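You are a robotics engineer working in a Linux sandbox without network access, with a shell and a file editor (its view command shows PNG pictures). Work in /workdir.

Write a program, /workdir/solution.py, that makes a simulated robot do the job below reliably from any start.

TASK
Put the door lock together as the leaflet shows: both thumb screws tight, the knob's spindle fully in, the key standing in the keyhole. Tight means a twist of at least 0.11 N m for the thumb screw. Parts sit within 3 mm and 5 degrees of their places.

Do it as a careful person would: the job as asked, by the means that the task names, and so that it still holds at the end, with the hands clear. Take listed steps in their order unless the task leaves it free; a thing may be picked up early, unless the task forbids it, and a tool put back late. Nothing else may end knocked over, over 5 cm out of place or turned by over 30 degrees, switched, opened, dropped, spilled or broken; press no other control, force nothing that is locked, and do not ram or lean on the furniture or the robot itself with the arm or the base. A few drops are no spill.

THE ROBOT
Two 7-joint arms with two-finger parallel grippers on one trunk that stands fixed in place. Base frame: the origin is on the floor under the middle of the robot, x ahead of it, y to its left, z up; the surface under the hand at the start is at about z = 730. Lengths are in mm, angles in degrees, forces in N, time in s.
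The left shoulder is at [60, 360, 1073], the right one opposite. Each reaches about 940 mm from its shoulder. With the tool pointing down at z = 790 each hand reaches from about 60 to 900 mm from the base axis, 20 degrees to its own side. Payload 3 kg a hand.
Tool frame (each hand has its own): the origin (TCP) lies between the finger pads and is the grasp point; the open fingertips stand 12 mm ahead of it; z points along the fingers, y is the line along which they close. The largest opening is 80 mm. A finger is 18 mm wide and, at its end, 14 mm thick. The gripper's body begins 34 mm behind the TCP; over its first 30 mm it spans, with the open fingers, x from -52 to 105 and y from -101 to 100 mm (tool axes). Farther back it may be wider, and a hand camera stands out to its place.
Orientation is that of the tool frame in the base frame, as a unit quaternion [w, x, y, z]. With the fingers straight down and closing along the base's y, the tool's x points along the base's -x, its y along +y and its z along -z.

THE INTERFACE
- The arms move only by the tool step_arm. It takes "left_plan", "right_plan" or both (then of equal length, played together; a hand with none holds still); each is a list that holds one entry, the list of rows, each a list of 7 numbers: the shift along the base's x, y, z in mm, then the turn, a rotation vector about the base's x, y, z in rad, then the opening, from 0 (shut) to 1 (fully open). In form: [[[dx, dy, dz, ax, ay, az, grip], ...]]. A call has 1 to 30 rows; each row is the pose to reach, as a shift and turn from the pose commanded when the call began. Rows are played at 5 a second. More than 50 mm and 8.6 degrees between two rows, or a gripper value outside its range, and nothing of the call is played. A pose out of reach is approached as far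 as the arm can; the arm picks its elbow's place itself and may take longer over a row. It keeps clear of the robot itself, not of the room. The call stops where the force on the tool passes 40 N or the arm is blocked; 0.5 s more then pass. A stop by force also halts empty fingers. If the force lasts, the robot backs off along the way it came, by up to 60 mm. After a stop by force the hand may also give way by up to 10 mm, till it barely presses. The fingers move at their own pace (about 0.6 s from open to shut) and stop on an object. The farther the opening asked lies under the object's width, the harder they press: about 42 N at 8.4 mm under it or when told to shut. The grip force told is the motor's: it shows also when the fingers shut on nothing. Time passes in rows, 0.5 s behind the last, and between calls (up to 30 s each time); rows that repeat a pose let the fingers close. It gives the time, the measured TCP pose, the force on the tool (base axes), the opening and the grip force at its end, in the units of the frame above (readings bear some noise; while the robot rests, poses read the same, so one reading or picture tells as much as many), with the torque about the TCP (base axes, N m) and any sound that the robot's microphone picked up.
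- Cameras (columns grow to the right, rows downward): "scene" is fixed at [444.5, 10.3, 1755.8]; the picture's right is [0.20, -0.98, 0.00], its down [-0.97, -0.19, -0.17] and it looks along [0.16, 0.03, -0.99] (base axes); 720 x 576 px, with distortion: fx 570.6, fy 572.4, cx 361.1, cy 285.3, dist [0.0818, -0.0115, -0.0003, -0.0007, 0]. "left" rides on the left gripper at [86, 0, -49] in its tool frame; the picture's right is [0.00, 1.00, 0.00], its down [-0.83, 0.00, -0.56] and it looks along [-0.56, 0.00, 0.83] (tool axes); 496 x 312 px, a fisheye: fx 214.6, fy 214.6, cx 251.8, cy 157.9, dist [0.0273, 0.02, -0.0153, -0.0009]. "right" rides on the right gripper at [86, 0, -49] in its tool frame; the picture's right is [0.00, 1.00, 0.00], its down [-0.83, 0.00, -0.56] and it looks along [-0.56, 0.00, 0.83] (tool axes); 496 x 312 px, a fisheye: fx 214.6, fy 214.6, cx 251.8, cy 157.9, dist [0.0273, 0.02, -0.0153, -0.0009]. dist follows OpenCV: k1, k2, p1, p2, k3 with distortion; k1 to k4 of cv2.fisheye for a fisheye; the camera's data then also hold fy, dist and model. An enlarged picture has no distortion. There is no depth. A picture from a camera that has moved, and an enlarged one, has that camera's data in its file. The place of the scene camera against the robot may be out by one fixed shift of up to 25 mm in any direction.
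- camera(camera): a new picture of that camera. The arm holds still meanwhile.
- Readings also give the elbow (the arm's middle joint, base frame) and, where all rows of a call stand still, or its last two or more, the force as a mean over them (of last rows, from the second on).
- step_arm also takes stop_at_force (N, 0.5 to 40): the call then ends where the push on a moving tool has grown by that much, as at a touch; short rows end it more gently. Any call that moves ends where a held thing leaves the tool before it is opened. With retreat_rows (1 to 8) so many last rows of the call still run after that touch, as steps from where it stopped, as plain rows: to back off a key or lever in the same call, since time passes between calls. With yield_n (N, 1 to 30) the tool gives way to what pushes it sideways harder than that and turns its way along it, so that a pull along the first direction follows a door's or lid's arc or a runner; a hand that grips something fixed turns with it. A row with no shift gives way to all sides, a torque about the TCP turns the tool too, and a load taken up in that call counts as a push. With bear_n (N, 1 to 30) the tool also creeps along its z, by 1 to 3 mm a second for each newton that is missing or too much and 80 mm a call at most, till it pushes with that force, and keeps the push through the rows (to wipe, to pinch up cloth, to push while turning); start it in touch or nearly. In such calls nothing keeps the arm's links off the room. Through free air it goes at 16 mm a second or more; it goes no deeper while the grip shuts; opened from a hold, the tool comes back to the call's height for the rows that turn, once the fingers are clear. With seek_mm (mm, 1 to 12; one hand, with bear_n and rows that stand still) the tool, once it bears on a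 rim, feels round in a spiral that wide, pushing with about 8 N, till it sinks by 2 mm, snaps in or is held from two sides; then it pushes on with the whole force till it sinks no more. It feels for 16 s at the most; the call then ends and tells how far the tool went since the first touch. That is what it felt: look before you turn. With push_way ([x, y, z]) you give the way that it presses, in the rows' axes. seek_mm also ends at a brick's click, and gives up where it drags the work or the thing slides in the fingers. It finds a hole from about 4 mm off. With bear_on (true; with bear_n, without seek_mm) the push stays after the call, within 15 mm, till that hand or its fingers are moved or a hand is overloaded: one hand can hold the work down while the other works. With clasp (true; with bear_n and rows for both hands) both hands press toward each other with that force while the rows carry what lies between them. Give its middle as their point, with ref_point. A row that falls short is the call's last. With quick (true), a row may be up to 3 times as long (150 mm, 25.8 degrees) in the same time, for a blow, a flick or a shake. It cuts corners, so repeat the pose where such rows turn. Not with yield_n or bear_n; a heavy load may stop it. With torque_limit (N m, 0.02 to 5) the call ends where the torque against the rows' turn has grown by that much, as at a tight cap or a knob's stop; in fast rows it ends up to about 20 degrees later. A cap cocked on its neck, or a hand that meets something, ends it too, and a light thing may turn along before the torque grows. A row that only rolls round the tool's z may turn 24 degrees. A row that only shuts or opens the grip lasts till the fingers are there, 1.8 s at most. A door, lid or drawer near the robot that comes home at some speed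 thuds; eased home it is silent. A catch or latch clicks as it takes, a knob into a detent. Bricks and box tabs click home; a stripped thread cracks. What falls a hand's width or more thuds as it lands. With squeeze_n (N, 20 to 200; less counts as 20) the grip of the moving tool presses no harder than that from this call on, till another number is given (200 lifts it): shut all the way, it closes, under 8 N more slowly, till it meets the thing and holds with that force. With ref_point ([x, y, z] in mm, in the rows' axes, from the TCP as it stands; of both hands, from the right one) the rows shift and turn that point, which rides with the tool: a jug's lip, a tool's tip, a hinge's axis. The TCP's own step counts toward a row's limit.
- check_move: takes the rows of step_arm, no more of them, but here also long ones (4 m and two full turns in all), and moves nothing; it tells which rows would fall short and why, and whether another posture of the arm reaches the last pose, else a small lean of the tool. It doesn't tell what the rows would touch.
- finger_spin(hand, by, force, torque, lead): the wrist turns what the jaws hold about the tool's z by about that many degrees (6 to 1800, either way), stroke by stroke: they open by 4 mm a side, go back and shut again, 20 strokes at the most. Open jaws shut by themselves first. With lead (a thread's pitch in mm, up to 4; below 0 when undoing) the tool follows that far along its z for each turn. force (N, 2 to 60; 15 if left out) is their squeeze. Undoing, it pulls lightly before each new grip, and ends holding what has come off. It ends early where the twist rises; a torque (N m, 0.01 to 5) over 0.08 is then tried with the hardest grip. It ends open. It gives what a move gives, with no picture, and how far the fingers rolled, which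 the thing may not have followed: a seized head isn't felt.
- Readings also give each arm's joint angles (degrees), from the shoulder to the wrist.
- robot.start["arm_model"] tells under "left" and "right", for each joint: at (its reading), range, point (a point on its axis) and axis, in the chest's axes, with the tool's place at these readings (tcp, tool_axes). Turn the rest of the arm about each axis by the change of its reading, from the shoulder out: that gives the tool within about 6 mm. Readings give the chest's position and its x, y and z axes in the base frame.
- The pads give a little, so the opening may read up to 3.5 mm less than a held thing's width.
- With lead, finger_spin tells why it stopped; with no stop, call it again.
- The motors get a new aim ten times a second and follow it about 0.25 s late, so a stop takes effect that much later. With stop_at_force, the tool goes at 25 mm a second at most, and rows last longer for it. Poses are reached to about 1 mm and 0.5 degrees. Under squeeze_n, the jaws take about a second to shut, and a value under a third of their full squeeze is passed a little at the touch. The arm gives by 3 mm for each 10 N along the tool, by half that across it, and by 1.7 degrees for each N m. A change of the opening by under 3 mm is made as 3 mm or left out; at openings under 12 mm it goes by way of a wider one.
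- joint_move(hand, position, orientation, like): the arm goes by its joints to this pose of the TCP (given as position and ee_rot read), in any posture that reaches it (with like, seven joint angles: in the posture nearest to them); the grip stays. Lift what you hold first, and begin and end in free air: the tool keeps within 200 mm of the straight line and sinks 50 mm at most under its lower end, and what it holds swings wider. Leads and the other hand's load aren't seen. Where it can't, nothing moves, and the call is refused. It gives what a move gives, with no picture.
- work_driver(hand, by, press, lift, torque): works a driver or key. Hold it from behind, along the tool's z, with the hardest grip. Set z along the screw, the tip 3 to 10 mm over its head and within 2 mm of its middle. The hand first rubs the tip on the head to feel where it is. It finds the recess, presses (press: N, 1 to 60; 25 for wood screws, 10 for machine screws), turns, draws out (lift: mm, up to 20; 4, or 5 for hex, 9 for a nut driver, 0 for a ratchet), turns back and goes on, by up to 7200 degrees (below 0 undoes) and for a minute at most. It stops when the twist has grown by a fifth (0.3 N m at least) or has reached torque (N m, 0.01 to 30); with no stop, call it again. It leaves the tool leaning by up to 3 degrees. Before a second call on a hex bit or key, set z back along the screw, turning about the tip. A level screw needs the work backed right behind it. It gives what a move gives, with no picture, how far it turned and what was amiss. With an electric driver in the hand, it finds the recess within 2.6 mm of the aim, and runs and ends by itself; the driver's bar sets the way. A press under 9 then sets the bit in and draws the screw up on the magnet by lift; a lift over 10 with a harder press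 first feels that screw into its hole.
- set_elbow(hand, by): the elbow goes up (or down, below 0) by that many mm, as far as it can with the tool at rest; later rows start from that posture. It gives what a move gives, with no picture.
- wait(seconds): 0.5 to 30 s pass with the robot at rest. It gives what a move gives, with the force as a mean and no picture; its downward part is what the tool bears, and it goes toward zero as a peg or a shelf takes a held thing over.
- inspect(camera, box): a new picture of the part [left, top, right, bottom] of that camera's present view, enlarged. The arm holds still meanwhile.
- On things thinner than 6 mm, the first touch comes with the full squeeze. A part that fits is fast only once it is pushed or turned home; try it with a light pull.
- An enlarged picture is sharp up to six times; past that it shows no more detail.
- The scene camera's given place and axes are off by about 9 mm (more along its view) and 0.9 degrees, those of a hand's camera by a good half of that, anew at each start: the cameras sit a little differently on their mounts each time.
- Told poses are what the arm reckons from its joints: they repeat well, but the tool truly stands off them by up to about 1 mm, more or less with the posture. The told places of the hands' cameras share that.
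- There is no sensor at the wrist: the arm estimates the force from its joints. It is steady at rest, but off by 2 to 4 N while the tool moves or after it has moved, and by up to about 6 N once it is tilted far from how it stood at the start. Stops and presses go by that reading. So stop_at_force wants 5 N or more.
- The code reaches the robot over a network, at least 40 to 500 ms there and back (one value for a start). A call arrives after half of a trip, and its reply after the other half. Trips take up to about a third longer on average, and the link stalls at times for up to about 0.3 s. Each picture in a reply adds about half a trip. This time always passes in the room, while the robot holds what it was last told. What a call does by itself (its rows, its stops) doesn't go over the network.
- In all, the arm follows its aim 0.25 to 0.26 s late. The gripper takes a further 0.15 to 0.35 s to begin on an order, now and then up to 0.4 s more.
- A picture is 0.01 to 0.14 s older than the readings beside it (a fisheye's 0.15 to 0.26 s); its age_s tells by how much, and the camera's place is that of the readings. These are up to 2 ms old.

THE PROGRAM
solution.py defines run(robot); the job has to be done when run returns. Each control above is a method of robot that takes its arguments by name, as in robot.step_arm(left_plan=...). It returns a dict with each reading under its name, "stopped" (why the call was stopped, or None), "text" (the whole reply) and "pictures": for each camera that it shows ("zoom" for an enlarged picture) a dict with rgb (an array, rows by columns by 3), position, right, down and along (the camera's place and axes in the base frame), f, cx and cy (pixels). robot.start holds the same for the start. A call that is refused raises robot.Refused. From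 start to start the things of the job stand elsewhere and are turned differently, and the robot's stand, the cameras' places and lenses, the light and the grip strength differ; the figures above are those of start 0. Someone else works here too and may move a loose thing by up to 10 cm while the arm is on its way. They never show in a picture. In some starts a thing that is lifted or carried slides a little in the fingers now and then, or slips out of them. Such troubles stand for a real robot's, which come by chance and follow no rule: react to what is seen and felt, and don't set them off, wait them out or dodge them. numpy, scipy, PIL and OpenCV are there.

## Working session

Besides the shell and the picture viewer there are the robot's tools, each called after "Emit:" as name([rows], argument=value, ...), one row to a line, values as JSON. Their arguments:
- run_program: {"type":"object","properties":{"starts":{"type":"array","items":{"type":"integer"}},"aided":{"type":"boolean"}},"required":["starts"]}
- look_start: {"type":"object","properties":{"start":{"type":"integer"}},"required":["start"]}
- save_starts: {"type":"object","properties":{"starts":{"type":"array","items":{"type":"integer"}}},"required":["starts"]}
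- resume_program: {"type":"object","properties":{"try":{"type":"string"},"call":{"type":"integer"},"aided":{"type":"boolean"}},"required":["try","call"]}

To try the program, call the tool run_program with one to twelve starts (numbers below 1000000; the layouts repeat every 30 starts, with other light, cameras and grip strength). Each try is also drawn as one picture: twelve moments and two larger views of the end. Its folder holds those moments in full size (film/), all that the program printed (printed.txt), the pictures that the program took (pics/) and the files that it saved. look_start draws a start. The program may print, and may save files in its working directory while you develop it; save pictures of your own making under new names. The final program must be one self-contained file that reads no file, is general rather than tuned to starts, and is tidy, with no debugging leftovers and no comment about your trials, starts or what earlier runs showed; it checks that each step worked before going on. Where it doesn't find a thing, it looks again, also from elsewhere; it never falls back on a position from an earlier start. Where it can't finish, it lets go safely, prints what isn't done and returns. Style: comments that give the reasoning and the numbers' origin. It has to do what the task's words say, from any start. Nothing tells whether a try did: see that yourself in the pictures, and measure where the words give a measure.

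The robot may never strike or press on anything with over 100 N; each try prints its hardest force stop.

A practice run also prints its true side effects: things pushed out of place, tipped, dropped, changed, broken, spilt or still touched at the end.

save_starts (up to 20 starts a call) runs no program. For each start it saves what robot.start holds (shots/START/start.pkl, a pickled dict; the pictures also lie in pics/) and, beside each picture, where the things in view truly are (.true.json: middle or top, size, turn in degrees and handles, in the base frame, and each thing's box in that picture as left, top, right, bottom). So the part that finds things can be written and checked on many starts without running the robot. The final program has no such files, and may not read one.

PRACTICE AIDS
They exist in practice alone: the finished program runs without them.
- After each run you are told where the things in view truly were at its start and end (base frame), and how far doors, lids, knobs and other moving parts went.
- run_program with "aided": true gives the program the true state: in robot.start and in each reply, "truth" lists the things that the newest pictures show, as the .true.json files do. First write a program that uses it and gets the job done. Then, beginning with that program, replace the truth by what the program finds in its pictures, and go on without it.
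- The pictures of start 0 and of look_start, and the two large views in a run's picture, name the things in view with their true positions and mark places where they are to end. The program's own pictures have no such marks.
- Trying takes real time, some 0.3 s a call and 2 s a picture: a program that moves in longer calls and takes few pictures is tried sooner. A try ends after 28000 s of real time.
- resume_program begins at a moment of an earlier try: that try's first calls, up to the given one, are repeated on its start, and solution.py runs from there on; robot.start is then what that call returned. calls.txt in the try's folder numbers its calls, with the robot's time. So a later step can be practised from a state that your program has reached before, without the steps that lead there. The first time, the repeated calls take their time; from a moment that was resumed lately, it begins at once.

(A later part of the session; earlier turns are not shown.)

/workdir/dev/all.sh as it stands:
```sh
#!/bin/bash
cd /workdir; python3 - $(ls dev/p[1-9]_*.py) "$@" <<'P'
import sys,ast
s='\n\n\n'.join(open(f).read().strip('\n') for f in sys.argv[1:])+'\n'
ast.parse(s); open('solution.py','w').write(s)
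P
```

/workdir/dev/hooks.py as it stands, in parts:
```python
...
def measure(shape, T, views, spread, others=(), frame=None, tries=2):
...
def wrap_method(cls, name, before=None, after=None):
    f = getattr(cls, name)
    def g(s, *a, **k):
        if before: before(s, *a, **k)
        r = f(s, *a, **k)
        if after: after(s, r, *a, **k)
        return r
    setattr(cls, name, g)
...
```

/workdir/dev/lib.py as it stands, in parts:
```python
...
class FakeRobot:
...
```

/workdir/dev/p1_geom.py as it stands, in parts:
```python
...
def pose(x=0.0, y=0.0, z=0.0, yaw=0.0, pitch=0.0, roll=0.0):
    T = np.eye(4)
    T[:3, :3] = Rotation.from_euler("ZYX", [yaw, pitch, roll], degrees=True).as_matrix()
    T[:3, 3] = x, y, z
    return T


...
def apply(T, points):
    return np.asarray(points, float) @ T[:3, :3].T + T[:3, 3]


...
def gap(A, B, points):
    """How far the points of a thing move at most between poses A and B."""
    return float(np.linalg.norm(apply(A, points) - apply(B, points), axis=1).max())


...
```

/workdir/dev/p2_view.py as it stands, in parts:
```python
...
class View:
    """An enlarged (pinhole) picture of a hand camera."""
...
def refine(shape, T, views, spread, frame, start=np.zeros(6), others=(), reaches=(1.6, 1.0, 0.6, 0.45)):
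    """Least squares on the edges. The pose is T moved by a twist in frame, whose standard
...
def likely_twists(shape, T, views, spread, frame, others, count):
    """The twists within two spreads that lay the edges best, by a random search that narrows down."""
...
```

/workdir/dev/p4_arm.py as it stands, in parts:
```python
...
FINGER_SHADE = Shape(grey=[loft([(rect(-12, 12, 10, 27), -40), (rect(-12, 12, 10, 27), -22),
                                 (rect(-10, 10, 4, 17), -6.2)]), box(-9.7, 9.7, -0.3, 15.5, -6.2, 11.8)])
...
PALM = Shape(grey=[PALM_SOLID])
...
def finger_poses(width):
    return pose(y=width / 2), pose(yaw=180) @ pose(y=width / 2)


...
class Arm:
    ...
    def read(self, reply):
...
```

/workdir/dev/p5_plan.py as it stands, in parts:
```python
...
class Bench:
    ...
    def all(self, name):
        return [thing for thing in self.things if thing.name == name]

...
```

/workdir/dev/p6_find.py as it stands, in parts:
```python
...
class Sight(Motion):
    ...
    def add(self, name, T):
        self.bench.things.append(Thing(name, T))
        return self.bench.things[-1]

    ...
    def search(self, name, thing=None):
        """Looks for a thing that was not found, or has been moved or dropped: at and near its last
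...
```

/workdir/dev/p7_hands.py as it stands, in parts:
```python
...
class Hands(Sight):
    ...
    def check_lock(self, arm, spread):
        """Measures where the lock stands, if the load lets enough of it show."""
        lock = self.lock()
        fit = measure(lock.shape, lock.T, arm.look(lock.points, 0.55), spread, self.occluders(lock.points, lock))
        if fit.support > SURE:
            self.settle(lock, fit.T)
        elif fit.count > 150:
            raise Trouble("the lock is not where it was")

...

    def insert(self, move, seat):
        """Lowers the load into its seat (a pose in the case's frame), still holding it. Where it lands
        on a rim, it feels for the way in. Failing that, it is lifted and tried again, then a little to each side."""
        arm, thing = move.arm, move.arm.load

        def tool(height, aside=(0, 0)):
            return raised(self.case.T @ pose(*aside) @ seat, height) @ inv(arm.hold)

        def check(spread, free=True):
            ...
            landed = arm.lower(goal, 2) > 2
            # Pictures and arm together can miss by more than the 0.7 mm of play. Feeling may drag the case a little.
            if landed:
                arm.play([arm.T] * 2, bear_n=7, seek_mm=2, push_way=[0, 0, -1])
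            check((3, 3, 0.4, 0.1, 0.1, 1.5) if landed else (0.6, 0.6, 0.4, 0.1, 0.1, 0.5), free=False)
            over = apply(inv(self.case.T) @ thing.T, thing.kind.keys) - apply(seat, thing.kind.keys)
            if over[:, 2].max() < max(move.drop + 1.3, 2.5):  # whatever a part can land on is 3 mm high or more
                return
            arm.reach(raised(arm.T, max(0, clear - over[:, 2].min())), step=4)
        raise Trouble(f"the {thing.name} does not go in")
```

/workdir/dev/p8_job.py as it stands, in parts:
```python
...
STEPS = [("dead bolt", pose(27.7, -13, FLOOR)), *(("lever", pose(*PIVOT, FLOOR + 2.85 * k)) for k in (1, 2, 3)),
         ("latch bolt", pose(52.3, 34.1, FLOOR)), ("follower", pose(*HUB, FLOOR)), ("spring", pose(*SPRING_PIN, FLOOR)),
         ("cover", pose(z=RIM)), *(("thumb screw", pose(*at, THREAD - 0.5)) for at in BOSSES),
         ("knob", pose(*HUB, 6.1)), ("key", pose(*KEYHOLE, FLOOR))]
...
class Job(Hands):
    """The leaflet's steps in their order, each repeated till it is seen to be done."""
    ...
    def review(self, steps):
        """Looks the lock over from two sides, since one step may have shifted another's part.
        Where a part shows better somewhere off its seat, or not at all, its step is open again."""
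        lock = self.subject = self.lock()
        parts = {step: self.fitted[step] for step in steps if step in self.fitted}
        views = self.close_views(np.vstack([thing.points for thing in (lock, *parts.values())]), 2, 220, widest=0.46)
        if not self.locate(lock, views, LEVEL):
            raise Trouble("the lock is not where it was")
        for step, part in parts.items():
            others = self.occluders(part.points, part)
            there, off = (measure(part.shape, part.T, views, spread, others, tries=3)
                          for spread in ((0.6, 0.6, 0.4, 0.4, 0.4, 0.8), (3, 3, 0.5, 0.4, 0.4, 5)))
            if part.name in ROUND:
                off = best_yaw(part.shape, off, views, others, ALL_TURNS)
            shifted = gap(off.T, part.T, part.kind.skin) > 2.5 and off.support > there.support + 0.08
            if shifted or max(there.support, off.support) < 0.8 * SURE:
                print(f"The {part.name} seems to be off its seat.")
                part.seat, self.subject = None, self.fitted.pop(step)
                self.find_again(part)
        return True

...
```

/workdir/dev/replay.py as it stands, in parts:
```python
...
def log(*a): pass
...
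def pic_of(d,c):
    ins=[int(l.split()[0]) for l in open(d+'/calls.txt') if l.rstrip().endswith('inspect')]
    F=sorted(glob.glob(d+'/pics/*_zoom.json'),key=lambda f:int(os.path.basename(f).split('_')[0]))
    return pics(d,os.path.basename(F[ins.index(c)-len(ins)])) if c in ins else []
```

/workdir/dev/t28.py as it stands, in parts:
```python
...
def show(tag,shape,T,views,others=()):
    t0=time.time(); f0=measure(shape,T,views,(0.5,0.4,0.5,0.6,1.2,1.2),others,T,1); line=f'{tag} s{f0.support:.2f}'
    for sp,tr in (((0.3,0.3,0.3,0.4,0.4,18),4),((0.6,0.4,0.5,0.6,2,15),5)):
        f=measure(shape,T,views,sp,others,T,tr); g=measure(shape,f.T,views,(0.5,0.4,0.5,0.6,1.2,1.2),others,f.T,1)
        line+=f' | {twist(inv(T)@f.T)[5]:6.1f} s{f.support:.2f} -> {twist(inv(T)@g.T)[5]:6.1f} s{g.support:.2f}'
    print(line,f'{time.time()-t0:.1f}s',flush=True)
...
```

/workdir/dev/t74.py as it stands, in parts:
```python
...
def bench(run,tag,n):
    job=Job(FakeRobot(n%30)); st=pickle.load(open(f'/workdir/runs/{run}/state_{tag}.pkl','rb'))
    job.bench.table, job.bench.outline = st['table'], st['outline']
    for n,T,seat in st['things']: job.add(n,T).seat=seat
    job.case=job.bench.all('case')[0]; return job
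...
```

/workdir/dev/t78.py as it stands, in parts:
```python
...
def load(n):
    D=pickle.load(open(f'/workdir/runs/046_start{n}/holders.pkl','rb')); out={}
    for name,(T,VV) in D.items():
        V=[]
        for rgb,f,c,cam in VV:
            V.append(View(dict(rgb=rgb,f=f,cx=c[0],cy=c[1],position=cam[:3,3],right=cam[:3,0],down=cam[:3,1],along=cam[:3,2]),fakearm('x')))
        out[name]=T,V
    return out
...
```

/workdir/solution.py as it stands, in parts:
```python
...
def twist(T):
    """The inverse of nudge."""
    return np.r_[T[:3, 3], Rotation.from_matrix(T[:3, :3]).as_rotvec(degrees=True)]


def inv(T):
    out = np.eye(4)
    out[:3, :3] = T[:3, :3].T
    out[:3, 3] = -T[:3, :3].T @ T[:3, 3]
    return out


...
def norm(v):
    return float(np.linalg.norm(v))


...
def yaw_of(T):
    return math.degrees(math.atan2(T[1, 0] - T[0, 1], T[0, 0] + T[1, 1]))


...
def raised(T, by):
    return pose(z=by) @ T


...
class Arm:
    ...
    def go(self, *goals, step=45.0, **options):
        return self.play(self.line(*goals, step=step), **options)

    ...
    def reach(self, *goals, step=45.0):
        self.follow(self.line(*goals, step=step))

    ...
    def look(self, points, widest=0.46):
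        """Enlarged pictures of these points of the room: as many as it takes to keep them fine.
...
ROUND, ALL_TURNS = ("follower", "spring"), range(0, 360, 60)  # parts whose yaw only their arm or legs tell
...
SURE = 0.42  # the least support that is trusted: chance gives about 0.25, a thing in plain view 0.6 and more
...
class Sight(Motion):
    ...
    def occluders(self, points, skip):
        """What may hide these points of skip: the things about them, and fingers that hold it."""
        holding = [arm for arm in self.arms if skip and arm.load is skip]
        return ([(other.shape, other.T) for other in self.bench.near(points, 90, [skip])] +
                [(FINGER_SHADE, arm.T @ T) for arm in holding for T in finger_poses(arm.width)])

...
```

```bash
cd /workdir; for r in runs/047_* runs/043_* runs/042_*; do echo $r $(grep -h "seated \(spring\|follower\)" $r/log.txt | sed 's/.*seated//' | tr -d '\n'); done; grep -n -A14 "insert spring" runs/047_start225/log.txt | cut -c1-200
```

```text
runs/047_start10 follower [-0.2 -0.08 -0.04 0.22 -0.07 -0.03] spring [ 0.06 -0.71 0.07 0.03 0.1 0.42]
runs/047_start208 follower [-0.08 0.26 0.26 0.07 0.08 -0.31] spring [ 0.1 0.26 0.1 0.03 -0.09 0.1 ]
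runs/047_start210 follower [ 0.31 -0.28 0.07 0.11 -0.09 0.44] spring [ 0.32 0.07 0.31 0.04 -0.08 -0.08]
runs/047_start225 follower [ 0.27 0.44 0.42 -0.31 -0.04 0.18] spring [-0.35 -0.08 0.2 -0.07 0.07 -2.38]
runs/047_start229 follower [ 0.3 -0.08 0.22 0.08 0.14 0.66] spring [ 0.2 0.12 0.19 -0.09 -0.07 0.24]
runs/047_start237 follower [-0.05 0.35 0.22 -0.02 0.08 -0.23] spring [ 0.18 0.4 -0.07 -0.04 0.05 -0.01]
runs/047_start26 follower [ 0.4 0.14 0.43 0.02 0.09 -0.28] spring [ 0.3 -0. 0.23 -0.02 -0.06 2.12]
runs/047_start27 follower [ 0.03 -0.04 -0.06 0.16 0.13 -1.09] spring [-0.14 -0.12 0.25 0.03 0.09 0.32]
runs/043_start207 follower [-0.09 0.37 0.22 -0.01 -0.01 -0.8 ] spring [-0.34 0.3 0.3 -0.01 0.09 -0.19]
runs/043_start208
runs/043_start209 follower [0.09 0.05 0.18 0.16 0.01 0.36] spring [-0.02 0.54 0.12 0.12 -0.01 -0.7 ]
runs/043_start210
runs/043_start211 follower [0.57 0.06 0.19 0.02 0.26 0.59] spring [ 0.04 -0.38 0.14 0. -0.12 -1.11]
runs/043_start214 follower [ 0.21 -0.28 0.16 0.11 -0. 0.24] spring [-0.17 -0.05 -0.06 0.1 0. -0.37]
runs/043_start225 follower [ 0.01 0.21 0.19 0.22 0.04 -0.14] spring [-0.31 -0.16 0.28 -0.08 0.12 0.17]
runs/043_start229
runs/042_start175 follower [0.19 0.05 0.1 0.09 0.16 0.24] spring [ 0.4 0.23 0.31 -0.01 0.19 1.52]
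runs/042_start200 follower [-0.11 0.16 0.35 -0.1 0.2 0.38] spring [-0.02 0.49 0. 0.17 0.06 0.62]
runs/042_start201 follower [ 0.19 0.23 0.11 0.04 0.07 -0.26] spring [ 0.05 0.28 0.08 0.1 -0.02 -0.25]
runs/042_start202 follower [-0.09 0.06 -0.01 0.08 -0.03 0.52] spring [ 0.27 0.05 0.34 0.01 -0.06 -0.09]
runs/042_start203 follower [ 0.34 -0.12 0.12 -0.02 0.06 0.77] spring [ 0.25 0.28 0.29 -0.13 -0.13 -0.25]
runs/042_start204 follower [ 0.32 0.06 0.41 -0.02 0.06 -0.16] spring [-0.07 0.14 0.03 -0.06 0.11 -0.75]
runs/042_start205 follower [-0.12 0.35 0.06 0. 0.03 -0.29] spring [ 0.23 -0.17 0.12 0.06 0.07 1.04]
runs/042_start206 follower [ 0.2 0.17 0.37 0.17 0.02 -0.44] spring [ 0.34 -0.44 -0.17 0.17 -0.04 2.47]
465:[730s c405] insert spring
466-[737s c407]   fit 395 spring hand v1 n523 s0.60 d [-0.06 -0.09 -0.09  0.11  0.26 -0.67] sd [0.41 0.19 0.28 0.56 0.98 0.76]
467-[737s c407]   fit 396 spring hand v1 n485 s0.68 d [-1.2   0.4   1.01 -1.11 -5.96 11.23] sd [1.31 0.23 0.91 1.13 1.91 0.88]
468-[737s c407]   fit 397 spring hand v1 n500 s0.70 d [-0.   -0.18 -0.04 -0.   -0.05  0.48] sd [0.41 0.17 0.29 0.55 0.94 0.66]
469-[737s c407]   fit 398 spring hand v1 n491 s0.72 d [ 0.05  0.05 -0.08 -0.04 -0.01 -0.48] sd [0.31 0.18 0.27 0.48 0.71 0.58]
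470-[737s c407]   held [  8.36  11.06  42.52  -1.28   5.86 -12.04] None
471-[737s c409]   fit 399 case  v2 n1323 s0.74 d [ 0.04 -0.05 -0.02 -0.02 -0.02 -0.04] sd [0.11 0.11 0.13 0.1  0.12 0.1 ]
472-[742s c411]   fit 400 spring hand v1 n456 s0.74 d [-0.04  0.02 -0.08 -0.11 -0.12  0.65] sd [0.41 0.16 0.29 0.54 0.98 0.51]
473-[742s c411]   fit 401 spring hand v1 n488 s0.78 d [-0.1  -0.14 -0.12 -0.02  2.26  1.48] sd [1.1  0.21 0.79 1.13 1.62 0.68]
474-[742s c411]   fit 402 spring hand v1 n474 s0.78 d [ 0.    0.02 -0.   -0.02  0.02 -0.04] sd [0.39 0.16 0.28 0.55 0.91 0.47]
475-[742s c411]   fit 403 spring hand v1 n450 s0.75 d [ 0.01  0.03 -0.01 -0.03 -0.01 -0.13] sd [0.31 0.16 0.27 0.47 0.69 0.4 ]
476-[742s c411]   held [12.49 11.96 28.49 -0.3   0.07 -0.87] None
477-[742s c415]   fit 404 case  v4 n1399 s0.83 d [ 0.05  0.12  0.06 -0.01 -0.01  0.04] sd [0.07 0.07 0.07 0.06 0.09 0.07]
478-[748s c417]   ! step_arm {'stop_at_force': 7} stopped in row 6 (left hand): the force on the tool changed by as much as was asked
479-[755s c418]   ! step_arm {'bear_n': 7, 'seek_mm': 2, 'push_way': [0, 0, -1]} the left tool went since the first touch: [0.7, 1.5, -17.3] | stopped in row 2 (left hand): it sank and bears again, or
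```

View /workdir/runs/047_start208/fits/522.jpg

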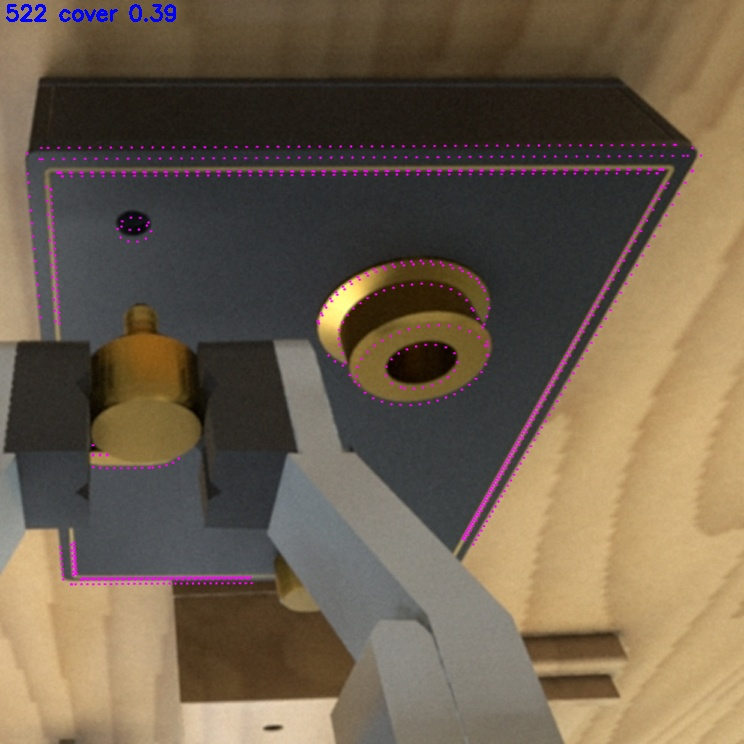

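```bash
cd /workdir; sed -n 478,500p runs/047_start225/log.txt | cut -c1-200; grep -n "cover" runs/047_start208/log.txt | sed -n '/ 522 /,$p' | head -12 | cut -c1-200
```

```text
[748s c417]   ! step_arm {'stop_at_force': 7} stopped in row 6 (left hand): the force on the tool changed by as much as was asked
[755s c418]   ! step_arm {'bear_n': 7, 'seek_mm': 2, 'push_way': [0, 0, -1]} the left tool went since the first touch: [0.7, 1.5, -17.3] | stopped in row 2 (left hand): it sank and bears again, or is 
[755s c419]   fit 405 spring hand v1 n353 s0.56 d [ 0.22  0.28  0.34 -0.25  0.01  1.32] sd [0.41 0.19 0.3  0.56 1.06 0.72]
[755s c419]   fit 406 spring hand v1 n338 s0.71 d [-0.09  0.05  0.78 -0.45 -2.    4.89] sd [1.51 0.21 1.04 1.06 2.17 0.76]
[755s c419]   fit 407 spring hand v1 n347 s0.71 d [ 0.02 -0.01  0.01 -0.03  0.02  0.11] sd [0.41 0.15 0.3  0.54 1.06 0.59]
[755s c419]   fit 408 spring hand v1 n340 s0.70 d [-0.    0.    0.01 -0.01 -0.04 -0.02] sd [0.3  0.18 0.29 0.48 0.74 0.6 ]
[755s c419]   held [11.11 11.29  5.92 -0.72  2.46 -4.37] stopped in row 2 (left hand): it sank and bears again, or is held from two sides; the commanded pose is now the measured one
[755s c423]   fit 409 case  v4 n1202 s0.82 d [-0.54  0.56  0.22 -0.01 -0.02 -0.15] sd [0.08 0.07 0.07 0.06 0.08 0.08]
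[762s c429]   fit 410 case  v4 n1522 s0.79 d [-0.01 -0.05 -0.24  0.01  0.01 -0.03] sd [0.08 0.07 0.09 0.07 0.09 0.07]
[762s c430]   fit 411 spring  v1 n402 s0.66 d [ 0.37  0.06  0.18 -0.03 -0.1  -2.38] sd [0.41 0.45 0.74 0.91 0.89 0.55]
[762s c430]   fit 412 spring  v1 n401 s0.68 d [ 0.01  0.06 -0.01  0.    0.02 -0.26] sd [0.28 0.16 0.33 0.48 0.72 0.54]
[762s c430] seated spring [-0.35 -0.08  0.2  -0.07  0.07 -2.38]
[762s c430] review range(3, 7)
[777s c441]   fit 413 case  v8 n3492 s0.80 d [ 0.22 -0.25 -0.14  0.12  0.07 -0.01] sd [0.04 0.05 0.1  0.11 0.15 0.04]
[777s c441]   fit 414 lever  v8 n855 s0.75 d [-0.05 -0.13  0.6   0.04  0.02  0.42] sd [0.07 0.06 0.23 0.34 0.36 0.13]
[777s c441]   fit 415 lever  v8 n858 s0.75 d [-0.04 -0.11  0.74  0.08  0.02  0.48] sd [0.07 0.06 0.25 0.34 0.37 0.14]
[777s c441]   fit 416 latch bolt  v8 n1364 s0.80 d [ 0.16  0.08  0.24  0.07 -0.25 -0.03] sd [0.06 0.09 0.17 0.24 0.28 0.05]
[777s c441]   fit 417 latch bolt  v8 n1377 s0.79 d [ 0.21  0.02  0.24  0.15 -0.22 -0.04] sd [0.05 0.08 0.18 0.22 0.28 0.05]
[777s c441]   fit 418 follower  v8 n366 s0.73 d [ 0.21  0.09  0.1   0.07  0.02 -0.11] sd [0.11 0.13 0.28 0.37 0.36 0.53]
[777s c441]   fit 419 follower  v8 n369 s0.73 d [ 0.2   0.13  0.14  0.08  0.02 -0.31] sd [0.11 0.14 0.31 0.37 0.37 0.71]
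[777s c441]   fit 420 follower  v8 n364 s0.74 d [ 0.06 -0.01  0.04 -0.03 -0.29  0.05] sd [0.18 0.13 0.26 0.42 0.56 0.7 ]
[777s c441]   fit 421 follower  v8 n352 s0.47 d [ -0.03   0.09   0.02  -0.06  -0.25 -19.21] sd [0.18 0.14 0.31 0.44 0.58 1.46]
[777s c441]   fit 422 follower  v8 n361 s0.50 d [  0.01  -0.01  -0.02  -0.01  -0.13 -15.91] sd [0.2  0.14 0.31 0.44 0.63 1.99]
639:[1188s c680]   fit 522 cover  v1 n1111 s0.39 d [ 0.4  -1.06  0.49 -0.01  0.   -0.03] sd [0.27 0.39 0.35 0.14 0.14 0.23]
692:[1226s c695] find again cover [633.54 120.03 757.6 ]
695:[1251s c702]   fit 570 cover  v2 n2814 s0.58 d [-0.16  0.1  -0.05  0.    0.   -0.09] sd [0.11 0.14 0.25 0.19 0.2  0.12]
696:[1251s c702] found again cover [633.39 120.13 757.56] tilt 0
752:[1304s c727]   fit 620 cover  v4 n2832 s0.90 d [-0.01 -0.15  0.19  0.1  -0.01  0.02] sd [0.06 0.07 0.11 0.09 0.1  0.06]
756:[1308s c733]   fit 623 cover  v4 n2810 s0.90 d [ 0.07 -0.03 -0.05  0.02 -0.    0.04] sd [0.06 0.07 0.09 0.07 0.08 0.06]
760:[1314s c740]   fit 626 cover  v4 n2834 s0.90 d [0.   0.21 0.1  0.02 0.01 0.02] sd [0.06 0.06 0.08 0.07 0.08 0.06]
761:[1323s c744]   fit 627 cover  v1 n1379 s0.71 d [-0.15 -0.06 -0.26  0.02  0.   -0.01] sd [0.13 0.19 0.24 0.09 0.1  0.14]
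764:[1331s c747]   fit 629 cover  v1 n866 s0.49 d [ 0.92 -1.46 -0.19  0.02  0.01 -0.06] sd [0.29 0.28 0.28 0.09 0.1  0.21]
770:[1478s c758]   fit 631 cover  v4 n3395 s0.83 d [-1.65  1.51  0.34 -0.08  0.    0.58] sd [0.07 0.08 0.09 0.08 0.09 0.08]
773:[1486s c762]   fit 633 cover  v2 n1580 s0.73 d [ 0.12  0.09  0.24 -0.01 -0.01 -0.01] sd [0.15 0.21 0.18 0.07 0.09 0.11]
777:[1521s c768]   fit 635 cover  v1 n1211 s0.72 d [-0.28 -0.45 -0.19  0.01  0.01  0.34] sd [0.17 0.29 0.2  0.08 0.09 0.18]
```

```bash
cd /workdir; cat dev/replay.py; cat dev/ckpt.py; ls runs/047_start208/pics | sed -n '1,5p;$p'; sed -n 676,684p runs/047_start208/calls.txt | cut -c1-200; cat dev/t80.py | head -40
```

```text
import re
exec(open('/workdir/dev/lib.py').read())
def log(*a): pass
def save_state(*a): pass
def replay(d,n):
    """Job with the run's mountings, and the first survey's views"""
    S=Job(FakeRobot(n%30)); txt=open(d+'/log.txt').read()
    for a in S.arms:
        a.mounting=nudge([float(x) for x in re.search(rf'calibrated {a.name} \[([^\]]*)\]',txt).group(1).split()])
    P=pics(d,"0[0-4]?_zoom.json"); V=[View(p,S.arms[i//11]) for i,p in enumerate(P[:22]) if i%11>=3]
    for a in S.arms: a.wood=np.median(np.vstack([colour(v.tone[::8,::8]).reshape(-1,3) for v in V if v.arm is a]),0)
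    return S,V,P
def mosaic(S,V,h=4,area=(480,1000,-680,680)):
    ch=Chart(V,S.bench.table,area); W,H=ch.size*2; tot=np.zeros((H,W,3),np.float32); cnt=np.zeros((H,W),np.float32)
    for v in V:
        r=ch.rectified(v,h)
        if r:
            (i,j),tone,mask=r; tot[2*j:2*j+mask.shape[0],2*i:2*i+mask.shape[1]]+=(np.exp(tone)-25)*mask[...,None]; cnt[2*j:2*j+mask.shape[0],2*i:2*i+mask.shape[1]]+=mask
    return np.uint8(np.clip(tot/np.maximum(cnt,0.5)[...,None],0,255))[:,:,::-1].copy(),ch
def pic_of(d,c):
    ins=[int(l.split()[0]) for l in open(d+'/calls.txt') if l.rstrip().endswith('inspect')]
    F=sorted(glob.glob(d+'/pics/*_zoom.json'),key=lambda f:int(os.path.basename(f).split('_')[0]))
    return pics(d,os.path.basename(F[ins.index(c)-len(ins)])) if c in ins else []
# dev checkpoints: state saved before each step, for resume_program
def save_state(job, tag):
    st=dict(table=job.bench.table, outline=job.bench.outline, things=[(t.name,t.T,t.seat) for t in job.bench.things],
            arms=[(a.mounting,a.wood,a.bias,a.opening,a.shift) for a in job.arms], calls=CALLS[0], t=CLOCK[0], fitted={k: job.bench.things.index(t) for k, t in job.fitted.items()})
    pickle.dump(st,open(f'state_{tag}.pkl','wb')); log('## checkpoint',tag,'call',CALLS[0])
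def load_state(job, st):
    job.bench.table, job.bench.outline = st['table'], st['outline']
    for n,T,seat in st['things']: job.add(n,T).seat=seat
    job.case=job.bench.all('case')[0]; job.place=job.case.T
    for a,(m,w,b,o,*sh) in zip(job.arms,st['arms']): a.mounting,a.wood,a.bias,a.opening=m,w,b,o; a.shift=sh[0] if sh else a.shift; a.read(job.robot.start)
    CALLS[0]=st['calls']; job.fitted={k: job.bench.things[i] for k, i in st.get('fitted', {}).items()}
def resumed(robot, start):
    spy=Spy(robot); old=pickle.load(open(start,'rb'))
    spy.start={**old, **robot.start, 'pictures': old['pictures']}
    return spy
000_left.json
000_left.png
000_right.json
000_right.png
000_scene.json
881_zoom.png
676 1183.9 s step_arm
677 1184.2 s inspect
678 1188.2 s step_arm
679 1188.5 s inspect
680 1189.1 s inspect
681 1189.9 s inspect
682 1198.5 s step_arm
683 1198.8 s inspect
684 1200.3 s step_arm
from lib import *
from t78 import load
rng=np.random.default_rng(0)
for n in (26,3,27,208):
  D=load(n); th=true_things(truth(n%30))
  for name in ('lever holder','screw holder','cover holder'):
    T,V=D[name]; s=KINDS[name].shape
    h=Thing(name,T); others=[(t.shape,t.T) for t in th if t.name not in (name,'leaflet') and norm(t.middle-h.middle)<200]
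    cams=list(dict.fromkeys(v.camera[:3,3].round().tobytes() for v in V)); V=[v for v in V if v.camera[:3,3].round().tobytes() in cams[:3]]
    out=[]
    for k in range(6):
        G=T@pose(*rng.uniform(-25,25,2),0,rng.uniform(-8,8)) if k else T
        t0=time.time()
        there=measure(s,G,V,LEVEL,others); off=measure(s,G,V,(14,14,.3,.1,.1,5),others,tries=6)
        off=measure(s,off.T,V,LEVEL,others)
        out.append(f'{there.support:.2f}>{off.support:.2f} e{gap(off.T,T,s.points):.0f}')
    print(n,name,out,round(time.time()-t0,1))
```

```bash
cd /workdir/dev; cat lib.py | head -50; cat > t81.py <<'E'
from replay import *
import pickle,sys
# the cover in the first check of each insert after it is on: with and without a start at the expected pose
for d in sorted(glob.glob('/workdir/runs/04[237]_*')):
    txt=open(d+'/log.txt').read().split('\n')
    for step in (8,9,10,11):
        f=f'{d}/state_{step}.pkl'
        if not os.path.exists(f): continue
        st=pickle.load(open(f,'rb')); S=Job(FakeRobot(int(d.split('start')[1])%30))
        S.bench.table=st['table']
        for n,T,seat in st['things']: S.add(n,T).seat=seat
        S.case=S.bench.all('case')[0]
        for a,(m,w,b,o,*sh) in zip(S.arms,st['arms']): a.mounting,a.wood=m,w; a.shift=sh[0] if sh else a.shift
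        i=next(k for k,l in enumerate(txt) if f'## checkpoint {step} ' in l)
        arm=None
        for l in txt[i:]:
            m=re.search(r'== .* (left|right) cost',l)
            if m: arm=S.arms[m.group(1)=='right']
            m=re.search(r'c(\d+)\]\s+fit \d+ cover  v(\d+) n(\d+) s(\S+)',l)
            if m: break
        c,nv=int(m.group(1)),int(m.group(2))
        V=[View(pic_of(d,k)[0],arm) for k in range(c-nv+1,c+1)]
        for v in V: v.blockers=[(PALM,v.tool),*((FINGER_SHADE,v.tool@T) for T in finger_poses((16,16,46,4)[step-8]))]
        lock=S.lock(); oth=[(t.shape,t.T) for t in S.bench.things if t.seat is not None and t.name in('thumb screw','knob')]
        sp=np.array((2,2,1,.15,.15,1)); fr=pose(*apply(lock.T,lock.shape.middle))
        a=measure(lock.shape,lock.T,V,sp,oth); b=measure(lock.shape,lock.T,V,sp,oth,tries=4); z=refine(lock.shape,lock.T,V,sp,fr,np.zeros(6),oth)
        y=measure(lock.shape,lock.T,V,sp*.3,oth)
        print(d[-12:],step,'run',m.group(4),'| t2 %.2f t4 %.2f zero %.2f narrow %.2f'%(a.support,b.support,z.support,y.support),flush=True)
E
OMP_NUM_THREADS=1 python3 t81.py 2>&1 | tail -100
```

```text
import sys,pickle,glob,json,time,types
sys.path.insert(0,'/workdir/dev')
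import os
for f in ('p1_geom','p2_view','p3_models','p4_arm','p5_plan','p6_find','p7_hands','p8_job'):
    if os.path.exists(f'/workdir/dev/{f}.py'): exec(compile(open(f'/workdir/dev/{f}.py').read(),f,'exec'))
from montage import montage
np.set_printoptions(precision=2,suppress=True,linewidth=200)
def pics(d,pat='*_zoom.json'):
    out=[]
    for f in sorted(glob.glob(d+'/pics/'+pat)):
        p=json.load(open(f)); p['rgb']=cv2.imread(f[:-4]+'png')[:,:,::-1].copy(); p['file']=f; out.append(p)
    return out
def fakearm(n): return types.SimpleNamespace(name=n,mounting=np.eye(4),shift=np.zeros(3))
def survey(n,wide=False):
    d=[d for k in ('009','011','012','013') for d in glob.glob(f'/workdir/runs/{k}_start{n}')][0]
    A=[fakearm('left'),fakearm('right')]
    V=[View(p,A[i//10]) for i,p in enumerate(pics(d)) if wide or p['f']>500]
    if os.path.exists(f'/workdir/dev/cal/{n}.pkl'):
        for a,x in zip(A,pickle.load(open(f'/workdir/dev/cal/{n}.pkl','rb'))): a.mounting=nudge(x)
    for a in A: a.wood=np.median(np.vstack([colour(v.tone[::8,::8]).reshape(-1,3) for v in V if v.arm is a]),0)
    return V
def truth(n):
    out={}
    for c in ('scene','left','right'):
        for x in json.load(open(f'/workdir/shots/{n}/pics/000_{c}.true.json'))['things']: out[(x['name'],tuple(x['centre']))]=x
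    return list(out.values())
def draw(v,items,scale=2,label=None,crop=False,dots=True):
    im=cv2.resize(v.rgb[:,:,::-1],None,fx=scale,fy=scale,interpolation=cv2.INTER_CUBIC); U=[]
    for k,(shape,T) in enumerate(items):
        p,d=v.samples(shape,T,[x for j,x in enumerate(items) if j!=k],spacing=4)
        uv=v.pixels(apply(inv(v.camera)@T,p)); U.append(uv)
        for p in uv if dots else []: cv2.circle(im,tuple(np.int32(((p+0.5)*scale-0.5)*16)),10,[(255,0,0),(0,0,255),(0,200,0),(255,0,255)][k%4],-1,cv2.LINE_AA,4)
    if crop and len(U[0]):
        lo=np.maximum(U[0].min(0)-15,0)*scale; hi=(U[0].max(0)+15)*scale; im=im[int(lo[1]):int(hi[1]),int(lo[0]):int(hi[0])].copy()
    if label is not None: cv2.putText(im,str(label),(5,20),0,0.6,(255,0,0),2)
    return im
def true_things(truth):
    names = {'lock case': 'case', 'lock lever': 'lever', 'square-holed follower': 'follower', 'latch spring': 'spring', 'lock cover': 'cover', 'door knob': 'knob', 'iron key': 'key','lock leaflet':'leaflet'}
    out = []
    for t in truth:
        n = names.get(t['name'], t['name'])
        if n not in KINDS: continue
        sh = KINDS[n].shape; z = t['foot_top_z'][0]
        T=pose(*t['centre'][:2], z, t['yaw']) @ pose(*-sh.middle[:2])
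        if n=='leaflet': T=pose(*t['centre'][:2], z, t['yaw']+90) @ pose(*-sh.middle[:2])
        if t['tilt']>2:
            if n=='knob': T=pose(*t['centre'], t['yaw'],t['tilt']) @ pose(*-sh.middle)
            else: T=pose(*t['centre'], t['yaw']) @ pose(*-sh.middle)
        out.append(Thing(n,T))
    return out
042_start175 8 run 0.94 | t2 0.93 t4 0.93 zero 0.51 narrow 0.66
042_start175 9 run 0.79 | t2 0.74 t4 0.74 zero 0.73 narrow 0.74
042_start175 10 run 0.81 | t2 0.69 t4 0.69 zero 0.74 narrow 0.74
042_start175 11 run 0.56 | t2 0.74 t4 0.74 zero 0.62 narrow 0.74
042_start200 8 run 0.92 | t2 0.90 t4 0.90 zero 0.67 narrow 0.86
042_start200 9 run 0.69 | t2 0.59 t4 0.59 zero 0.40 narrow 0.60
042_start200 10 run 0.86 | t2 0.75 t4 0.75 zero 0.75 narrow 0.75
042_start200 11 run 0.56 | t2 0.56 t4 0.56 zero 0.66 narrow 0.55
042_start201 8 run 0.94 | t2 0.93 t4 0.93 zero 0.68 narrow 0.92
042_start201 9 run 0.78 | t2 0.62 t4 0.62 zero 0.57 narrow 0.54
Traceback (most recent call last):
  File "/workdir/dev/t81.py", line 22, in <module>
    V=[View(pic_of(d,k)[0],arm) for k in range(c-nv+1,c+1)]
            ~~~~~~~~~~~^^^
IndexError: list index out of range
```

```bash
cd /workdir/dev; sed -i "s/04\[237\]_/04[37]_/; s/        V=\[View(pic_of(d,k)\[0\],arm) for k in range(c-nv+1,c+1)\]/        P=[pic_of(d,k) for k in range(c-nv+1,c+1)]\n        if not all(P): continue\n        V=[View(p[0],arm) for p in P]/" t81.py; OMP_NUM_THREADS=1 python3 t81.py 2>&1 | tail -100
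```

```text
043_start207 8 run 0.89 | t2 0.89 t4 0.89 zero 0.55 narrow 0.88
043_start207 10 run 0.57 | t2 0.58 t4 0.58 zero 0.43 narrow 0.51
043_start207 11 run 0.40 | t2 0.55 t4 0.55 zero 0.54 narrow 0.56
043_start209 8 run 0.93 | t2 0.93 t4 0.93 zero 0.60 narrow 0.87
043_start209 9 run 0.64 | t2 0.55 t4 0.55 zero 0.43 narrow 0.43
043_start209 10 run 0.66 | t2 0.62 t4 0.62 zero 0.56 narrow 0.61
043_start209 11 run 0.84 | t2 0.84 t4 0.84 zero 0.68 narrow 0.82
043_start211 8 run 0.84 | t2 0.82 t4 0.82 zero 0.76 narrow 0.82
043_start211 9 run 0.74 | t2 0.71 t4 0.71 zero 0.60 narrow 0.70
043_start211 10 run 0.81 | t2 0.65 t4 0.65 zero 0.44 narrow 0.51
043_start211 11 run 0.56 | t2 0.56 t4 0.56 zero 0.54 narrow 0.53
043_start214 8 run 0.81 | t2 0.76 t4 0.76 zero 0.77 narrow 0.73
043_start214 9 run 0.76 | t2 0.53 t4 0.53 zero 0.62 narrow 0.70
043_start214 11 run 0.70 | t2 0.74 t4 0.74 zero 0.69 narrow 0.69
043_start225 8 run 0.89 | t2 0.88 t4 0.88 zero 0.83 narrow 0.86
043_start225 9 run 0.79 | t2 0.71 t4 0.71 zero 0.68 narrow 0.67
043_start225 10 run 0.77 | t2 0.78 t4 0.78 zero 0.57 narrow 0.59
043_start225 11 run 0.89 | t2 0.50 t4 0.50 zero 0.32 narrow 0.85
/047_start10 8 run 0.92 | t2 0.91 t4 0.91 zero 0.91 narrow 0.90
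/047_start10 9 run 0.85 | t2 0.84 t4 0.84 zero 0.63 narrow 0.83
/047_start10 10 run 0.81 | t2 0.49 t4 0.49 zero 0.64 narrow 0.64
/047_start10 11 run 0.84 | t2 0.83 t4 0.83 zero 0.69 narrow 0.81
047_start208 8 run 0.90 | t2 0.90 t4 0.90 zero 0.47 narrow 0.84
047_start208 9 run 0.39 | t2 0.43 t4 0.43 zero 0.64 narrow 0.63
047_start208 10 run 0.79 | t2 0.65 t4 0.65 zero 0.66 narrow 0.65
047_start208 11 run 0.52 | t2 0.55 t4 0.55 zero 0.59 narrow 0.60
047_start210 8 run 0.90 | t2 0.89 t4 0.89 zero 0.55 narrow 0.70
047_start210 9 run 0.73 | t2 0.72 t4 0.72 zero 0.55 narrow 0.72
047_start210 10 run 0.80 | t2 0.69 t4 0.69 zero 0.70 narrow 0.70
047_start210 11 run 0.74 | t2 0.72 t4 0.72 zero 0.66 narrow 0.62
047_start225 8 run 0.90 | t2 0.89 t4 0.89 zero 0.62 narrow 0.86
047_start225 9 run 0.63 | t2 0.73 t4 0.73 zero 0.66 narrow 0.59
047_start225 10 run 0.51 | t2 0.56 t4 0.56 zero 0.51 narrow 0.49
047_start225 11 run 0.87 | t2 0.86 t4 0.86 zero 0.26 narrow 0.85
047_start229 8 run 0.90 | t2 0.90 t4 0.90 zero 0.64 narrow 0.65
047_start229 9 run 0.78 | t2 0.76 t4 0.76 zero 0.47 narrow 0.68
047_start229 10 run 0.85 | t2 0.71 t4 0.71 zero 0.46 narrow 0.58
047_start229 11 run 0.90 | t2 0.88 t4 0.88 zero 0.87 narrow 0.87
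047_start237 8 run 0.93 | t2 0.93 t4 0.93 zero 0.93 narrow 0.92
047_start237 9 run 0.86 | t2 0.77 t4 0.77 zero 0.78 narrow 0.80
047_start237 10 run 0.87 | t2 0.61 t4 0.61 zero 0.69 narrow 0.66
047_start237 11 run 0.93 | t2 0.90 t4 0.90 zero 0.74 narrow 0.90
/047_start26 8 run 0.93 | t2 0.93 t4 0.93 zero 0.78 narrow 0.91
/047_start26 9 run 0.68 | t2 0.57 t4 0.57 zero 0.63 narrow 0.69
/047_start26 10 run 0.75 | t2 0.54 t4 0.54 zero 0.39 narrow 0.55
/047_start26 11 run 0.58 | t2 0.54 t4 0.54 zero 0.62 narrow 0.61
/047_start27 8 run 0.93 | t2 0.93 t4 0.93 zero 0.54 narrow 0.92
/047_start27 9 run 0.48 | t2 0.48 t4 0.48 zero 0.69 narrow 0.72
/047_start27 10 run 0.86 | t2 0.69 t4 0.69 zero 0.76 narrow 0.75
/047_start27 11 run 0.76 | t2 0.74 t4 0.74 zero 0.81 narrow 0.79
```

```bash
cd /workdir/dev; python3 - <<'E'
s=open('t81.py').read()
i=s.index("        a=measure(")
s=s[:i]+'''        def m2(T,sp,tries,reaches):
            f=pose(*apply(T,lock.shape.middle)); st=likely_twists(lock.shape,T,V,sp,f,oth,tries)
            return max((refine(lock.shape,T,V,sp,f,v,oth,reaches) for v in st),key=lambda x:x.support)
        a=measure(lock.shape,lock.T,V,sp,oth); y=measure(lock.shape,lock.T,V,sp*.3,oth)
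        fine=m2(lock.T,sp,2,(.6,.45,.45)); best=max(a,y,key=lambda x:x.support)
        again=measure(lock.shape,a.T,V,sp*.3,oth); again2=measure(lock.shape,a.T,V,np.array((1,1,.6,.1,.1,.4)),oth)
        R=[a,y,fine,again,again2]; top=max(R,key=lambda x:x.support)
        ALL.append([x.support for x in R]+[gap(x.T,top.T,lock.shape.points) for x in R])
        print(d[-12:],step,np.array(ALL[-1]),flush=True)
A=np.array(ALL); print(A.mean(0)); 
for c in ((0,),(0,1),(0,2),(0,3),(0,4),(0,1,2),(0,1,3),(0,1,4),(0,1,2,3,4)): 
    k=A[:,c].argmax(1); print(c,A[:,c].max(1).mean().round(3),(A[np.arange(len(A)),5+np.array(c)[k]]>.8).sum())
'''
s=s.replace("for d in sorted","ALL=[]\nfor d in sorted")
open('t82.py','w').write(s)
E
OMP_NUM_THREADS=1 python3 t82.py 2>&1 | tail -100
```

```text
043_start207 8 [0.89 0.88 0.82 0.89 0.89 0.04 0.12 0.13 0.03 0.  ]
043_start207 10 [0.58 0.51 0.55 0.6  0.6  0.24 1.25 0.35 0.1  0.  ]
043_start207 11 [0.55 0.56 0.53 0.54 0.49 0.3  0.   0.39 0.37 0.99]
043_start209 8 [0.93 0.87 0.89 0.93 0.93 0.06 0.51 0.24 0.03 0.  ]
043_start209 9 [0.55 0.43 0.49 0.58 0.59 0.27 1.88 0.69 0.08 0.  ]
043_start209 10 [0.62 0.61 0.6  0.63 0.63 0.08 0.29 0.2  0.   0.04]
043_start209 11 [0.84 0.82 0.82 0.84 0.84 0.02 0.18 0.1  0.   0.07]
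043_start211 8 [0.82 0.82 0.78 0.82 0.82 0.05 0.13 0.21 0.02 0.  ]
043_start211 9 [0.71 0.7  0.68 0.71 0.71 0.05 0.18 0.26 0.02 0.  ]
043_start211 10 [0.65 0.51 0.57 0.67 0.66 0.06 0.4  0.31 0.   0.02]
043_start211 11 [0.56 0.53 0.53 0.58 0.58 0.19 2.03 0.41 0.09 0.  ]
043_start214 8 [0.76 0.73 0.72 0.81 0.83 0.24 0.4  0.36 0.1  0.  ]
043_start214 9 [0.53 0.7  0.45 0.6  0.58 1.12 0.   0.8  1.3  1.03]
043_start214 11 [0.74 0.69 0.69 0.74 0.71 0.06 0.57 0.23 0.   0.22]
043_start225 8 [0.88 0.86 0.84 0.88 0.88 0.07 0.24 0.17 0.04 0.  ]
043_start225 9 [0.71 0.67 0.7  0.75 0.74 0.27 0.86 0.45 0.   0.06]
043_start225 10 [0.78 0.59 0.77 0.78 0.78 0.   1.26 0.15 0.04 0.05]
043_start225 11 [0.5  0.85 0.48 0.79 0.6  1.26 0.   1.25 0.37 0.71]
/047_start10 8 [0.91 0.9  0.89 0.91 0.91 0.06 0.18 0.11 0.04 0.  ]
/047_start10 9 [0.84 0.83 0.84 0.84 0.84 0.05 0.12 0.13 0.04 0.  ]
/047_start10 10 [0.49 0.64 0.46 0.59 0.62 0.54 0.   0.7  0.39 0.19]
/047_start10 11 [0.83 0.81 0.81 0.83 0.83 0.07 0.23 0.12 0.03 0.  ]
047_start208 8 [0.9  0.84 0.9  0.9  0.9  0.   0.39 0.06 0.02 0.04]
047_start208 9 [0.43 0.63 0.38 0.48 0.49 0.9  0.   0.77 0.71 0.9 ]
047_start208 10 [0.65 0.65 0.59 0.66 0.66 0.06 0.15 0.29 0.02 0.  ]
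047_start208 11 [0.55 0.6  0.53 0.56 0.55 1.55 0.   1.51 1.58 1.6 ]
047_start210 8 [0.89 0.7  0.87 0.9  0.9  0.07 0.6  0.15 0.05 0.  ]
047_start210 9 [0.72 0.72 0.72 0.71 0.7  0.   0.19 0.03 0.06 0.22]
047_start210 10 [0.69 0.7  0.69 0.7  0.69 0.02 0.06 0.06 0.   0.03]
047_start210 11 [0.72 0.62 0.62 0.73 0.73 0.16 1.43 0.64 0.09 0.  ]
047_start225 8 [0.89 0.86 0.88 0.89 0.89 0.   0.23 0.05 0.01 0.04]
047_start225 9 [0.73 0.59 0.64 0.73 0.74 0.08 1.02 0.52 0.01 0.  ]
047_start225 10 [0.56 0.49 0.54 0.55 0.45 0.   0.62 0.14 0.06 0.51]
047_start225 11 [0.86 0.85 0.86 0.85 0.86 0.   0.09 0.03 0.02 0.02]
047_start229 8 [0.9  0.65 0.9  0.9  0.9  0.04 0.9  0.07 0.03 0.  ]
047_start229 9 [0.76 0.68 0.73 0.75 0.74 0.   0.46 0.18 0.14 0.42]
047_start229 10 [0.71 0.58 0.66 0.72 0.68 0.06 0.46 0.17 0.   0.11]
047_start229 11 [0.88 0.87 0.88 0.88 0.88 0.01 0.08 0.   0.01 0.02]
047_start237 8 [0.93 0.92 0.83 0.94 0.94 0.05 0.16 0.27 0.03 0.  ]
047_start237 9 [0.77 0.8  0.74 0.81 0.61 0.09 0.06 0.14 0.   0.59]
047_start237 10 [0.61 0.66 0.53 0.7  0.65 0.38 0.33 0.9  0.   0.19]
047_start237 11 [0.9  0.9  0.9  0.9  0.9  0.   0.06 0.03 0.01 0.02]
/047_start26 8 [0.93 0.91 0.9  0.93 0.93 0.04 0.15 0.16 0.03 0.  ]
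/047_start26 9 [0.57 0.69 0.55 0.6  0.67 0.3  0.   0.64 0.22 0.17]
/047_start26 10 [0.54 0.55 0.51 0.56 0.53 0.18 0.4  0.54 0.   0.27]
/047_start26 11 [0.54 0.61 0.51 0.53 0.54 1.32 0.   1.37 1.33 1.36]
/047_start27 8 [0.93 0.92 0.93 0.93 0.94 0.04 0.16 0.05 0.03 0.  ]
/047_start27 9 [0.48 0.72 0.45 0.46 0.42 1.47 0.   1.44 1.58 1.55]
/047_start27 10 [0.69 0.75 0.63 0.76 0.76 0.15 0.22 0.41 0.   0.05]
/047_start27 11 [0.74 0.79 0.71 0.74 0.8  0.53 0.09 0.65 0.45 0.  ]
[0.72 0.72 0.69 0.74 0.73 0.25 0.38 0.38 0.19 0.23]
(0,) 0.723 6
(0, 1) 0.754 0
(0, 2) 0.723 6
(0, 3) 0.743 4
(0, 4) 0.74 5
(0, 1, 2) 0.755 0
(0, 1, 3) 0.76 0
(0, 1, 4) 0.76 0
(0, 1, 2, 3, 4) 0.762 0
```

```bash
cd /workdir; python3 - <<'E'
p='dev/p7_hands.py'; s=open(p).read()
old='''        """Measures where the lock stands, if the load lets enough of it show."""
        lock = self.lock()
        fit = measure(lock.shape, lock.T, arm.look(lock.points, 0.55), spread, self.occluders(lock.points, lock))
'''
new='''        """Measures where the lock stands, if the load lets enough of it show. Its rim is a bundle
        of parallel lines, and a wide search can settle one line off; so a narrow one is made as well."""
        lock = self.lock()
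        views, others = arm.look(lock.points, 0.55), self.occluders(lock.points, lock)
        fit = max((measure(lock.shape, lock.T, views, np.multiply(spread, share), others) for share in (1, 0.3)),
                  key=lambda entry: entry.support)
'''
assert old in s; s=s.replace(old,new)
old='''                return
            arm.reach(raised(arm.T, max(0, clear'''
new='''                return self.straighten(arm, seat)
            arm.reach(raised(arm.T, max(0, clear'''
assert old in s; s=s.replace(old,new)
old='''    def insert(self, move, seat):'''
new='''    def straighten(self, arm, seat):
        """A round part may twist between the pads as it goes in; it is turned back before it is let go."""
        off, axis = yaw_of(inv(self.case.T @ seat) @ arm.load.T), pose(*arm.load.T[:3, 3])
        if arm.load.name in ROUND and abs(off) > 1.5:  # less than that is within the measure's error
            arm.go(axis @ pose(yaw=-off) @ inv(axis) @ arm.T, stop_at_force=7)

    def insert(self, move, seat):'''
assert old in s; s=s.replace(old,new)
open(p,'w').write(s)
p='dev/p8_job.py'; s=open(p).read()
old='''            shifted = gap(off.T, part.T, part.kind.skin) > 2.5 and off.support > there.support + 0.08
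            if shifted or max(there.support, off.support) < 0.8 * SURE:
'''
new='''            best = off if off.support > there.support + 0.08 else there
            away = twist(inv(self.case.T @ STEPS[step][1]) @ best.T)
            # The 3 mm and 5 degrees allowed, less what the measure may be out.
            if norm(away[:2]) > 2.4 or abs(away[5]) > 3.8 or max(there.support, off.support) < 0.8 * SURE:
'''
assert old in s; s=s.replace(old,new)
old="Where a part shows better somewhere off its seat, or not at all, its step is open again."
new="Where a part shows off its seat, or not at all, its step is open again."
assert old in s; s=s.replace(old,new)
open(p,'w').write(s)
E
cat >> dev/hooks.py <<'E'
wrap_method(Job, 'straighten', lambda s, arm, seat: arm.load.name in ROUND and log('straighten', arm.load.name, round(yaw_of(inv(s.case.T @ seat) @ arm.load.T), 1)))
E
awk 'length>120{print FILENAME": "FNR}' dev/p[1-8]_*.py; dev/all.sh dev/hooks.py dev/ckpt.py; wc -l solution.py
```

```text
2477 solution.py
```

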